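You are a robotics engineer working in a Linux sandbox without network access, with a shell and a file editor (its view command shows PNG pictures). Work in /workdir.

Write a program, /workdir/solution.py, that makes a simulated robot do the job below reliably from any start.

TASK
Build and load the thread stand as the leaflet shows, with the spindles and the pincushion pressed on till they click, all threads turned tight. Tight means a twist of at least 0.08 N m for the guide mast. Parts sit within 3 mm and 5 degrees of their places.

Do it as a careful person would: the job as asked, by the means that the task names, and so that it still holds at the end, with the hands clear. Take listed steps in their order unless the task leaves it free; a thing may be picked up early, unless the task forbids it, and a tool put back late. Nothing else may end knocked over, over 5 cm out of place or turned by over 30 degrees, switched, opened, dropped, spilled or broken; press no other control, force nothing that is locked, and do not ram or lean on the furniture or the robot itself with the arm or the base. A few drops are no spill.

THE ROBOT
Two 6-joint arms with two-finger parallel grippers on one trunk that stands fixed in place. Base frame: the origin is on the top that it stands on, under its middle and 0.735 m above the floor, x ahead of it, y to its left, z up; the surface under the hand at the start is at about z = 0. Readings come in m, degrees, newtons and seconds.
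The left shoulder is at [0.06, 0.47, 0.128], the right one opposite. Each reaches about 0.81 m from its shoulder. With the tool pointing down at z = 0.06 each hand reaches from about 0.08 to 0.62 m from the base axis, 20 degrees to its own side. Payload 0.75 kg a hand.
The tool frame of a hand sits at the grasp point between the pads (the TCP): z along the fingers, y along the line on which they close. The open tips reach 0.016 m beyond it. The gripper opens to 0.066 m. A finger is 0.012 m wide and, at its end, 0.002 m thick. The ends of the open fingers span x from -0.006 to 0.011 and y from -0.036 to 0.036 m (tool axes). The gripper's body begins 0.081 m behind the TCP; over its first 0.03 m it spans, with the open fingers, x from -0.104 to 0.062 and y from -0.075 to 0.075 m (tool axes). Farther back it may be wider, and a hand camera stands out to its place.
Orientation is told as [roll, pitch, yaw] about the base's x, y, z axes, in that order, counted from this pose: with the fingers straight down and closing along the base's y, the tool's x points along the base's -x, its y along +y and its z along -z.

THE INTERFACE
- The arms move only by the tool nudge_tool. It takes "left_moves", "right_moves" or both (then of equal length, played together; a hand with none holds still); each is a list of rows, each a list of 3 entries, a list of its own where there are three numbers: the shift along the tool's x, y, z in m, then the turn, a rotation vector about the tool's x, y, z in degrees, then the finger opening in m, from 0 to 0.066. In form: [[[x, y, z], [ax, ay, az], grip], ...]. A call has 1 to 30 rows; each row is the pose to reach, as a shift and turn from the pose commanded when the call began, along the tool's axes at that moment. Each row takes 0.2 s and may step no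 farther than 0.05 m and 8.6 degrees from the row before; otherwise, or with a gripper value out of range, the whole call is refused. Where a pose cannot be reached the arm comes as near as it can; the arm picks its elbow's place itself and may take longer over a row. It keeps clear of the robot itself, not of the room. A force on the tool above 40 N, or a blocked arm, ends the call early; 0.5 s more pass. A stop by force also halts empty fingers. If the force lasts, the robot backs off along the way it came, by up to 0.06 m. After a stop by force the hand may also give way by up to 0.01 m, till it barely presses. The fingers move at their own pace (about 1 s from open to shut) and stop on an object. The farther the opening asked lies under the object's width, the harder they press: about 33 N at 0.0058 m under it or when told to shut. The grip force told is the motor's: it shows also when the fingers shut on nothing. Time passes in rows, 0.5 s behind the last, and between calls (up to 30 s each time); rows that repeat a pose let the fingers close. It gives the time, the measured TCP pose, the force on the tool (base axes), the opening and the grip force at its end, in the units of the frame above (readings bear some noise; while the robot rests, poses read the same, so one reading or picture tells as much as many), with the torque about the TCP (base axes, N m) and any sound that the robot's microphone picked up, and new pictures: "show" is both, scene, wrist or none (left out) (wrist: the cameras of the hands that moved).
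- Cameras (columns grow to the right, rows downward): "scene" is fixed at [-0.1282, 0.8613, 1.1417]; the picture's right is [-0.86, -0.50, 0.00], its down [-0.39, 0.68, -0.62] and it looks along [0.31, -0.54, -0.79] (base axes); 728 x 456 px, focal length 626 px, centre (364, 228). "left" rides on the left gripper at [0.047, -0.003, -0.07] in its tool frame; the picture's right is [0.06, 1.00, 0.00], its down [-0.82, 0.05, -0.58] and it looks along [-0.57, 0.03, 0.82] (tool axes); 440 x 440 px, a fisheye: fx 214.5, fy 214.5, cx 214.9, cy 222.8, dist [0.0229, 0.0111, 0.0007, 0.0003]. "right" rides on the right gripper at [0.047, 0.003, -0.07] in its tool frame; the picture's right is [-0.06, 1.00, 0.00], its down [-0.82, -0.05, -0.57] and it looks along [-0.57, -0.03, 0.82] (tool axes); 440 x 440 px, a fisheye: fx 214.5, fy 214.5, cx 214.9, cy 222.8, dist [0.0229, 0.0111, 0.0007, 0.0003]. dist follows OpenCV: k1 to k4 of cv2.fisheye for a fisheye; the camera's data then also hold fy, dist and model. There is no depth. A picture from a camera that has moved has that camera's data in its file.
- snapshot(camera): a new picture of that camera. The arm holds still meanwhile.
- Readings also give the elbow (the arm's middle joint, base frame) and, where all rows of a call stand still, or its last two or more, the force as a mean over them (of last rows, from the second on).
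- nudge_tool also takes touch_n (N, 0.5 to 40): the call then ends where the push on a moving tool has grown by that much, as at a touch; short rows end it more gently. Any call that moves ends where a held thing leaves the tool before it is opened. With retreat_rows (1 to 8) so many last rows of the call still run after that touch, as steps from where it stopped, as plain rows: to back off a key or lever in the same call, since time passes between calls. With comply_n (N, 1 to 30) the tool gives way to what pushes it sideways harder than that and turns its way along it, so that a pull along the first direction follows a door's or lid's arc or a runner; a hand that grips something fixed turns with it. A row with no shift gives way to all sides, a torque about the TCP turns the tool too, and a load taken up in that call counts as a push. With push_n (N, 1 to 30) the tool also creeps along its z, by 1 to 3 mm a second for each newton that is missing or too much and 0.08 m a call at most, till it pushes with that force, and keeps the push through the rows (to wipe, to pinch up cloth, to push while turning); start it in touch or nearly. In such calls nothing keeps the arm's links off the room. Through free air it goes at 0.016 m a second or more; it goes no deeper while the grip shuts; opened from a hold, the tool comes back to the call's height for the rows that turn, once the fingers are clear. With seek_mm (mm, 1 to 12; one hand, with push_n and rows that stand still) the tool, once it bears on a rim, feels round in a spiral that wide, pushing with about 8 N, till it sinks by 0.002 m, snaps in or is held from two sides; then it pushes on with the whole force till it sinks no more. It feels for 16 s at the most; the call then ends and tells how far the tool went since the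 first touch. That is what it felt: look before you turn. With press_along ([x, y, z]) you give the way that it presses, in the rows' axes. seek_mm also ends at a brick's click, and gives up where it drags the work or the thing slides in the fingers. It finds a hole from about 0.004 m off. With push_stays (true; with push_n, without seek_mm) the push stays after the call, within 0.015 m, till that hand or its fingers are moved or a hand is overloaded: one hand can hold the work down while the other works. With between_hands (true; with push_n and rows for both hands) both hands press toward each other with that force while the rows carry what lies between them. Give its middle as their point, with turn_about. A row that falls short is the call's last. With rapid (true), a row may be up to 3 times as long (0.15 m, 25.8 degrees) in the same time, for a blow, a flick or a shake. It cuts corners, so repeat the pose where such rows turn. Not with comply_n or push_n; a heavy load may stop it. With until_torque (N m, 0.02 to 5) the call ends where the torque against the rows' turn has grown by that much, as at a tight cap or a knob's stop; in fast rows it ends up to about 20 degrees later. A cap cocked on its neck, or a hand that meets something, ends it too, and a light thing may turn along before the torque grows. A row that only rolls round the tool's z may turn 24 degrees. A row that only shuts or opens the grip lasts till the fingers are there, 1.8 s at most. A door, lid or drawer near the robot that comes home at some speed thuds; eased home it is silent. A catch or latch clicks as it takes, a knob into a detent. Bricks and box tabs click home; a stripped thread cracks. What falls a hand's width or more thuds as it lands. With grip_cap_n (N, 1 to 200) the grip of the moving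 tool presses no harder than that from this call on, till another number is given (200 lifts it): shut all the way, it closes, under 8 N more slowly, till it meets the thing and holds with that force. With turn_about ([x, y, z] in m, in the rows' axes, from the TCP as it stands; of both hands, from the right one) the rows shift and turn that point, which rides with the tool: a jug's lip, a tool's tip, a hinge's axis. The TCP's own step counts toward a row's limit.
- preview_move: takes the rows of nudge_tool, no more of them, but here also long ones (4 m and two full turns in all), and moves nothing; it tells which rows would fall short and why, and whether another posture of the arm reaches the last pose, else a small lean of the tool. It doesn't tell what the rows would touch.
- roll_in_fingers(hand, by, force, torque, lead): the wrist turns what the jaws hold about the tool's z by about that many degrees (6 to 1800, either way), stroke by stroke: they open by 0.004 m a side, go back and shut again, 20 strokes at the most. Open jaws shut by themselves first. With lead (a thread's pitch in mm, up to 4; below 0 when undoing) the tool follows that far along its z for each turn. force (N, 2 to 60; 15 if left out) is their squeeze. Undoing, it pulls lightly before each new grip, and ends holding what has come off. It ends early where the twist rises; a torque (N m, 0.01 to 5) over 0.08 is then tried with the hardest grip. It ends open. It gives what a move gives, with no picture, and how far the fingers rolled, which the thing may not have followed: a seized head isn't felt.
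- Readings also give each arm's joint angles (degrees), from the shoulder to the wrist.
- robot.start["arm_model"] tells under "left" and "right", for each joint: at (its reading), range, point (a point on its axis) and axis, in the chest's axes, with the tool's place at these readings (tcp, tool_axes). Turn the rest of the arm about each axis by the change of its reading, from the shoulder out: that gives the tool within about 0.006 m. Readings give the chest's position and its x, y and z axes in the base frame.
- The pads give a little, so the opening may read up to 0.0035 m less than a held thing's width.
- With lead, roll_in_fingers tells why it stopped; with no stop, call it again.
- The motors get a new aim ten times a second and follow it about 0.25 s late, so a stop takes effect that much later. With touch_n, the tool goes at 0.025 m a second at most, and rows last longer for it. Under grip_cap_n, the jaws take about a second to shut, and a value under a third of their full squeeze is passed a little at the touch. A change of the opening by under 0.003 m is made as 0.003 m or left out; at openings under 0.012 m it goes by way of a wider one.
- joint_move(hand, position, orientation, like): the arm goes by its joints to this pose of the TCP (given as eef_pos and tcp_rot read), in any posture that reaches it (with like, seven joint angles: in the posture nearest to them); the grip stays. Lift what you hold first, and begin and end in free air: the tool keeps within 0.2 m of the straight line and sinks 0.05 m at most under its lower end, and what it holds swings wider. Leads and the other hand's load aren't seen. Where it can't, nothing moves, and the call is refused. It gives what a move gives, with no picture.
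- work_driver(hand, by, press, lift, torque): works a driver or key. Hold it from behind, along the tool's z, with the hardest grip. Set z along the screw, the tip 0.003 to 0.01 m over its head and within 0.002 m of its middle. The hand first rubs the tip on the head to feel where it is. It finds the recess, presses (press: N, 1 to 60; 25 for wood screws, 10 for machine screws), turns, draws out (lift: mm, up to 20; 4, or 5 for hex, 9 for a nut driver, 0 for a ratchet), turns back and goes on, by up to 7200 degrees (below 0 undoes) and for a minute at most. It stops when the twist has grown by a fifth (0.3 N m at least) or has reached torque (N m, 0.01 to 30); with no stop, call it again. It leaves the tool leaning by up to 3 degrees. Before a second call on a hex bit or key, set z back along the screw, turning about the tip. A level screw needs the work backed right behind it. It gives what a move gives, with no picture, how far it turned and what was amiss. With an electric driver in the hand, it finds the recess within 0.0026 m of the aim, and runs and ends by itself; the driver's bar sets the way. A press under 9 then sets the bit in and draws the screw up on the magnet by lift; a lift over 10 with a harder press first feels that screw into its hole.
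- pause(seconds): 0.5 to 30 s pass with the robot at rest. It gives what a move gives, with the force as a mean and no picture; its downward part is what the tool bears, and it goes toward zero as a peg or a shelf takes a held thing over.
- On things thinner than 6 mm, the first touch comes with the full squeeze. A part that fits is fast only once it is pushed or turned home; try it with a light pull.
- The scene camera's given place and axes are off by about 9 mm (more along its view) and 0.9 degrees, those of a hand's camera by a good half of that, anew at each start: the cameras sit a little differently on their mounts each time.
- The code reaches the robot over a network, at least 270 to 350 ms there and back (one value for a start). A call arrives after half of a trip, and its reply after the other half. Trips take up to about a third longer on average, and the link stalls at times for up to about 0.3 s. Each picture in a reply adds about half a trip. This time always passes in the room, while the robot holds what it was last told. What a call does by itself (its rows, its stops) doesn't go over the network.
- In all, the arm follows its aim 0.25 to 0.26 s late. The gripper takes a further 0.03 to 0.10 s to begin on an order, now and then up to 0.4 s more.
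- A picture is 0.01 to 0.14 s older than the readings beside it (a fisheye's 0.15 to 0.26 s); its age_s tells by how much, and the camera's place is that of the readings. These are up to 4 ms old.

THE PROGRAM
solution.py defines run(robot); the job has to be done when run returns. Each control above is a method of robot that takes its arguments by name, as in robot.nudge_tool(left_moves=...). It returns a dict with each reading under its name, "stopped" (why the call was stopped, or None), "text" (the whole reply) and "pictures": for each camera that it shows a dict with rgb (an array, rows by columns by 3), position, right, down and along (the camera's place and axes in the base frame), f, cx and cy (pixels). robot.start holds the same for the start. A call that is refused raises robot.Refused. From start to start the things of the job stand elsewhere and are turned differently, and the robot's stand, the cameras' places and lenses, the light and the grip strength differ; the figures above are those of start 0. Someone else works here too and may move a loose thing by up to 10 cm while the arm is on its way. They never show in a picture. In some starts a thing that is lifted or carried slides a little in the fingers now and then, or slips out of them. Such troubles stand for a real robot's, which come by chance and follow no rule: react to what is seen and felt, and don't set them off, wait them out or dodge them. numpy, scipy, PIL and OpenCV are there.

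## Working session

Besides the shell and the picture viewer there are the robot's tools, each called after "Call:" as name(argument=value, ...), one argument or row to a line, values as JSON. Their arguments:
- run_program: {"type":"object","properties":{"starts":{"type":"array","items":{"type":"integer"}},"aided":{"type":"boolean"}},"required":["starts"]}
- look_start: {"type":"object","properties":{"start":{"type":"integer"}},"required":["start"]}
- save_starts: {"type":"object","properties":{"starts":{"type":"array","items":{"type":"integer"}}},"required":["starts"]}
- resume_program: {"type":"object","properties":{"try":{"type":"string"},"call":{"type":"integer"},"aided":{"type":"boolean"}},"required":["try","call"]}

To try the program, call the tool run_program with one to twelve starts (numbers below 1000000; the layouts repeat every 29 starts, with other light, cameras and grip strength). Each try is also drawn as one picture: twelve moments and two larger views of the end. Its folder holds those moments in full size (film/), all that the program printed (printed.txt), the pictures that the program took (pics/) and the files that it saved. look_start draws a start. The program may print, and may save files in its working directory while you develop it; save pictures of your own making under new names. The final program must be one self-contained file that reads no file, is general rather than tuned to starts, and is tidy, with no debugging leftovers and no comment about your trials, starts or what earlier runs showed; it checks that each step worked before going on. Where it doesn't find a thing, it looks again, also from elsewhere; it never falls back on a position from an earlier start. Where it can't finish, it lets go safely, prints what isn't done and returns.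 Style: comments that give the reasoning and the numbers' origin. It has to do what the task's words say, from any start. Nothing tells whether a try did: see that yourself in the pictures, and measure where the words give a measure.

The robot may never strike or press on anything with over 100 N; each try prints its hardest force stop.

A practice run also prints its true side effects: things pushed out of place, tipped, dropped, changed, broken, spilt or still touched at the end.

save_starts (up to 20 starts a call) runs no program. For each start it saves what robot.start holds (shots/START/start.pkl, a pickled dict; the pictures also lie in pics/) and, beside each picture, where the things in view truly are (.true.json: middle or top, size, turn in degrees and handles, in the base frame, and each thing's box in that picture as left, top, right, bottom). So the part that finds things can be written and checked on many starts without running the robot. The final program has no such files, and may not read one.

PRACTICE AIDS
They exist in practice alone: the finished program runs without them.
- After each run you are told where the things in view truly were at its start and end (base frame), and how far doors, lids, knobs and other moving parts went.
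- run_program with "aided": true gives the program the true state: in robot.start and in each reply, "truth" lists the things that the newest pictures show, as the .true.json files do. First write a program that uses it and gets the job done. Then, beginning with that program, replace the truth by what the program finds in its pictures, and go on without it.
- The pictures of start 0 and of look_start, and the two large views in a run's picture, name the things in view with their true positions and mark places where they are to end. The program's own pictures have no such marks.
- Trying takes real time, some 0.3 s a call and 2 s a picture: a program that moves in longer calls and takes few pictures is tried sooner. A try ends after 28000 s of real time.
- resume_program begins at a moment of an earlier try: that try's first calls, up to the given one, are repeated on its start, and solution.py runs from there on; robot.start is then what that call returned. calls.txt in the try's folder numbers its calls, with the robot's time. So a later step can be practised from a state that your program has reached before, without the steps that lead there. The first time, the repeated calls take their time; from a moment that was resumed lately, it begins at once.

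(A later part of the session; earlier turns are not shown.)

```bash
cd /workdir && grep -h "# peck cone holder" runs/03[12348]_start*/trace.txt | sed 's/.*sunk \([-0-9.]*\).*/\1/' | sort -n | python3 -c "
import sys,numpy as np
a=np.array([float(x) for x in sys.stdin]); print(len(a),'pecks; stopped short:',(a<4.5).sum()); print(a[a<7.5])"
grep -h "# seated cone holder" runs/03[248]_start*/trace.txt | awk '{print $NF}' | sort -n | head -5 | tr '\n' ' '; grep -h -c "TROUBLE the cone holder isn't in its place" runs/03[248]_start*/trace.txt | paste -sd+ | bc
```

```text
187 pecks; stopped short: 75
[-2.1 -2.1 -1.7 -1.5 -1.5 -1.4 -1.3 -1.3 -1.2 -1.1 -1.1 -1.  -0.9 -0.8
 -0.8 -0.7 -0.7 -0.7 -0.6 -0.6 -0.6 -0.5 -0.5 -0.5 -0.4 -0.4 -0.4 -0.4
 -0.4 -0.4 -0.3 -0.3 -0.3 -0.3 -0.2 -0.1 -0.1 -0.1 -0.1 -0.1 -0.1 -0.1
 -0.  -0.   0.   0.   0.1  0.1  0.1  0.1  0.1  0.2  0.3  0.3  0.3  0.4
  0.4  0.4  0.4  0.4  0.4  0.4  0.5  0.5  0.6  0.6  0.7  0.7  0.7  0.7
  0.8  0.8  0.9  1.   1.1  4.6  5.4  5.6  5.8  6.3  6.4  6.5  6.6  6.9
  7.3]
0.00 0.00 0.16 0.24 0.57 bash: bc: command not found
```

```bash
cd /workdir && cmp solution.py bak/final_run042.py && echo same && wc -l solution.py && python3 -c "import ast;ast.parse(open('solution.py').read());print('parses')" && grep -nE "open\(|truth|pickle|\.json|imwrite|\.save\(|start [0-9]|trial|earlier run" solution.py | head -20; ls
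```

```text
same
2786 solution.py
parses
392:    """The step of z that puts the most points on an edge, by ever narrower random trials."""
403:        trials = mean + rng.standard_normal((800, len(ways))) @ factor.T
404:        index = np.clip(((trials @ moves.T + reach) / PROFILE_STEP + 0.5).astype(int), 0, soft.shape[1] - 1)
405:        score = 60 * soft[rows, index].mean(1) - 0.5 * ((trials @ ways + z) ** 2).sum(1)
406:        best = trials[np.argsort(-score)[:30]]
1317:            trials = [self.laid(kind, xy + about_z(heading)[:2, :2] @ [1.5 * along, aside], heading + 12 * turned)
1320:            merits = np.max([streak_merits(kind, views, np.array(trials), layer) + bias
1322:            where = trials[merits.argmax()]
1540:    trials = (shifted(tool, shift * outward) for shift in sorted(np.linspace(-0.2, 0.2, 21), key=abs))
1541:    return next((trial for trial in trials if strain(hand, trial) < np.inf), None)
1955:        trials = np.mgrid[-4:4.1, round((lowest_hold - held_at) / MM):(highest_hold - held_at) / MM]
1956:        aside, sunk = MM * trials.reshape(2, -1)
2249:        load, trial, view = arm.load, copy.copy(arm.load), masked(view, [])
2250:        points = apply(trial.in_hand, trial.kind.points)
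2253:        if not track(trial, view, self.calibration.camera_in_tool(arm.hand), True):
2255:        tops = [view.pixels(apply(view.tool @ rod.in_hand, 2 * rod.kind.middle)) for rod in (trial, load)]
2257:            load.in_hand, load.doubt = trial.in_hand, load.doubt + np.diag(play_in_hand(load.kind)) ** 2
V.pkl
__pycache__
bak
build.py
cal.pkl
dev.py
dry.py
dryall.sh
e1.py
e2.py
e3.py
e4.py
e5.py
e6.py
e7.py
e8.py
e9.py
ed.py
exp_drop.py
final.py
found.pkl
geo.py
inhand025.pkl
jq.py
lp.py
mont.py
parts025.pkl
pics
pk.py
rods.py
rods2.py
runs
shots
sol_main.py
solution.py
src
start0
surv.pkl
t1.py
t10.py
t100.py
t101.py
t102.py
t103.py
t104.py
t105.py
t106.py
t107.py
t108.py
t109.py
t11.py
t110.py
t111.py
t112.py
t113.py
t114.py
t115.py
t116.py
t117.py
t118.py
t119.py
t12.py
t120.py
t121.py
t122.py
t123.py
t124.py
t125.py
t126.py
t13.py
t130.py
t131.py
t132.py
t133.py
t134.py
t14.py
t15.py
t16.py
t17.py
t18.py
t19.py
t2.py
t20.py
t21.py
t22.py
t23.py
t24.py
t25.py
t26.py
t27.py
t28.py
t29.py
t3.py
t30.py
t31.py
t32.py
t4.py
t40.py
t41.py
t42.py
t43.py
t44.py
t45.py
t46.py
t47.py
t48.py
t5.py
t50.py
t51.py
t52.py
t53.py
t54.py
t55.py
t56.py
t57.py
t58.py
t59.py
t6.py
t60.py
t61.py
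t62.py
t63.py
t64.py
t65.py
t66.py
t67.py
t68.py
t69.py
t7.py
t70.py
t71.py
t72.py
t73.py
t74.py
t75.py
t76.py
t77.py
t78.py
t79.py
t8.py
t80.py
t81.py
t82.py
t83.py
t84.py
t85.py
t86.py
t87.py
t88.py
t89.py
t9.py
t90.py
t91.py
t92.py
t93.py
t94.py
t95.py
t96.py
t97.py
t98.py
tools_sum.py
tr.sh
v
vis.py
wrap.py
xp.py
```

```bash
cd /workdir && ls runs | tail -15; for d in $(ls -d runs/042*); do echo "== $d"; if [ -f $d/printed.txt ]; then cat $d/printed.txt | cut -c1-170 | head -30; else ls $d | head -20; fi; done
```

```text
039_start2
040_start14
041_start0
042_start2001
042_start2002
042_start2003
042_start2004
042_start2005
042_start2008
042_start2009
042_start2012
042_start2014
042_start2017
042_start2018
042_start2019
== runs/042_start2001
mast: the base is no longer where it was
mast: the base is no longer where it was
guide bar: the guide bar is no longer where it was
The thread stand is built and loaded.
== runs/042_start2002
pincushion: the pincushion is no longer where it was
The thread stand is built and loaded.
== runs/042_start2003
The thread stand is built and loaded.
== runs/042_start2004
mast: the cone holder is no longer where it was
cone holder: no hand can take the cone holder as it seems to lie
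spindle: the spindle isn't fast
The thread stand is built and loaded.
== runs/042_start2005
cone holder: the cone holder is no longer where it was
spindle: the spindle isn't fast
pink cone: the pink cone sticks on its holder
The thread stand is built and loaded.
== runs/042_start2008
mast: the mast doesn't go on
The thread stand is built and loaded.
== runs/042_start2009
The thread stand is built and loaded.
== runs/042_start2012
The thread stand is built and loaded.
== runs/042_start2014
mast: the guide bar slipped out of the left hand
mast: the base is no longer where it was
spindle: the spindle doesn't go on
spindle: the spindle doesn't go on
spindle: the spindle doesn't go on
pink bobbin: the pink bobbin isn't in its place
The thread stand is built and loaded.
== runs/042_start2017
mast: the mast isn't fast
The thread stand is built and loaded.
== runs/042_start2018
The thread stand is built and loaded.
== runs/042_start2019
The thread stand is built and loaded.
```

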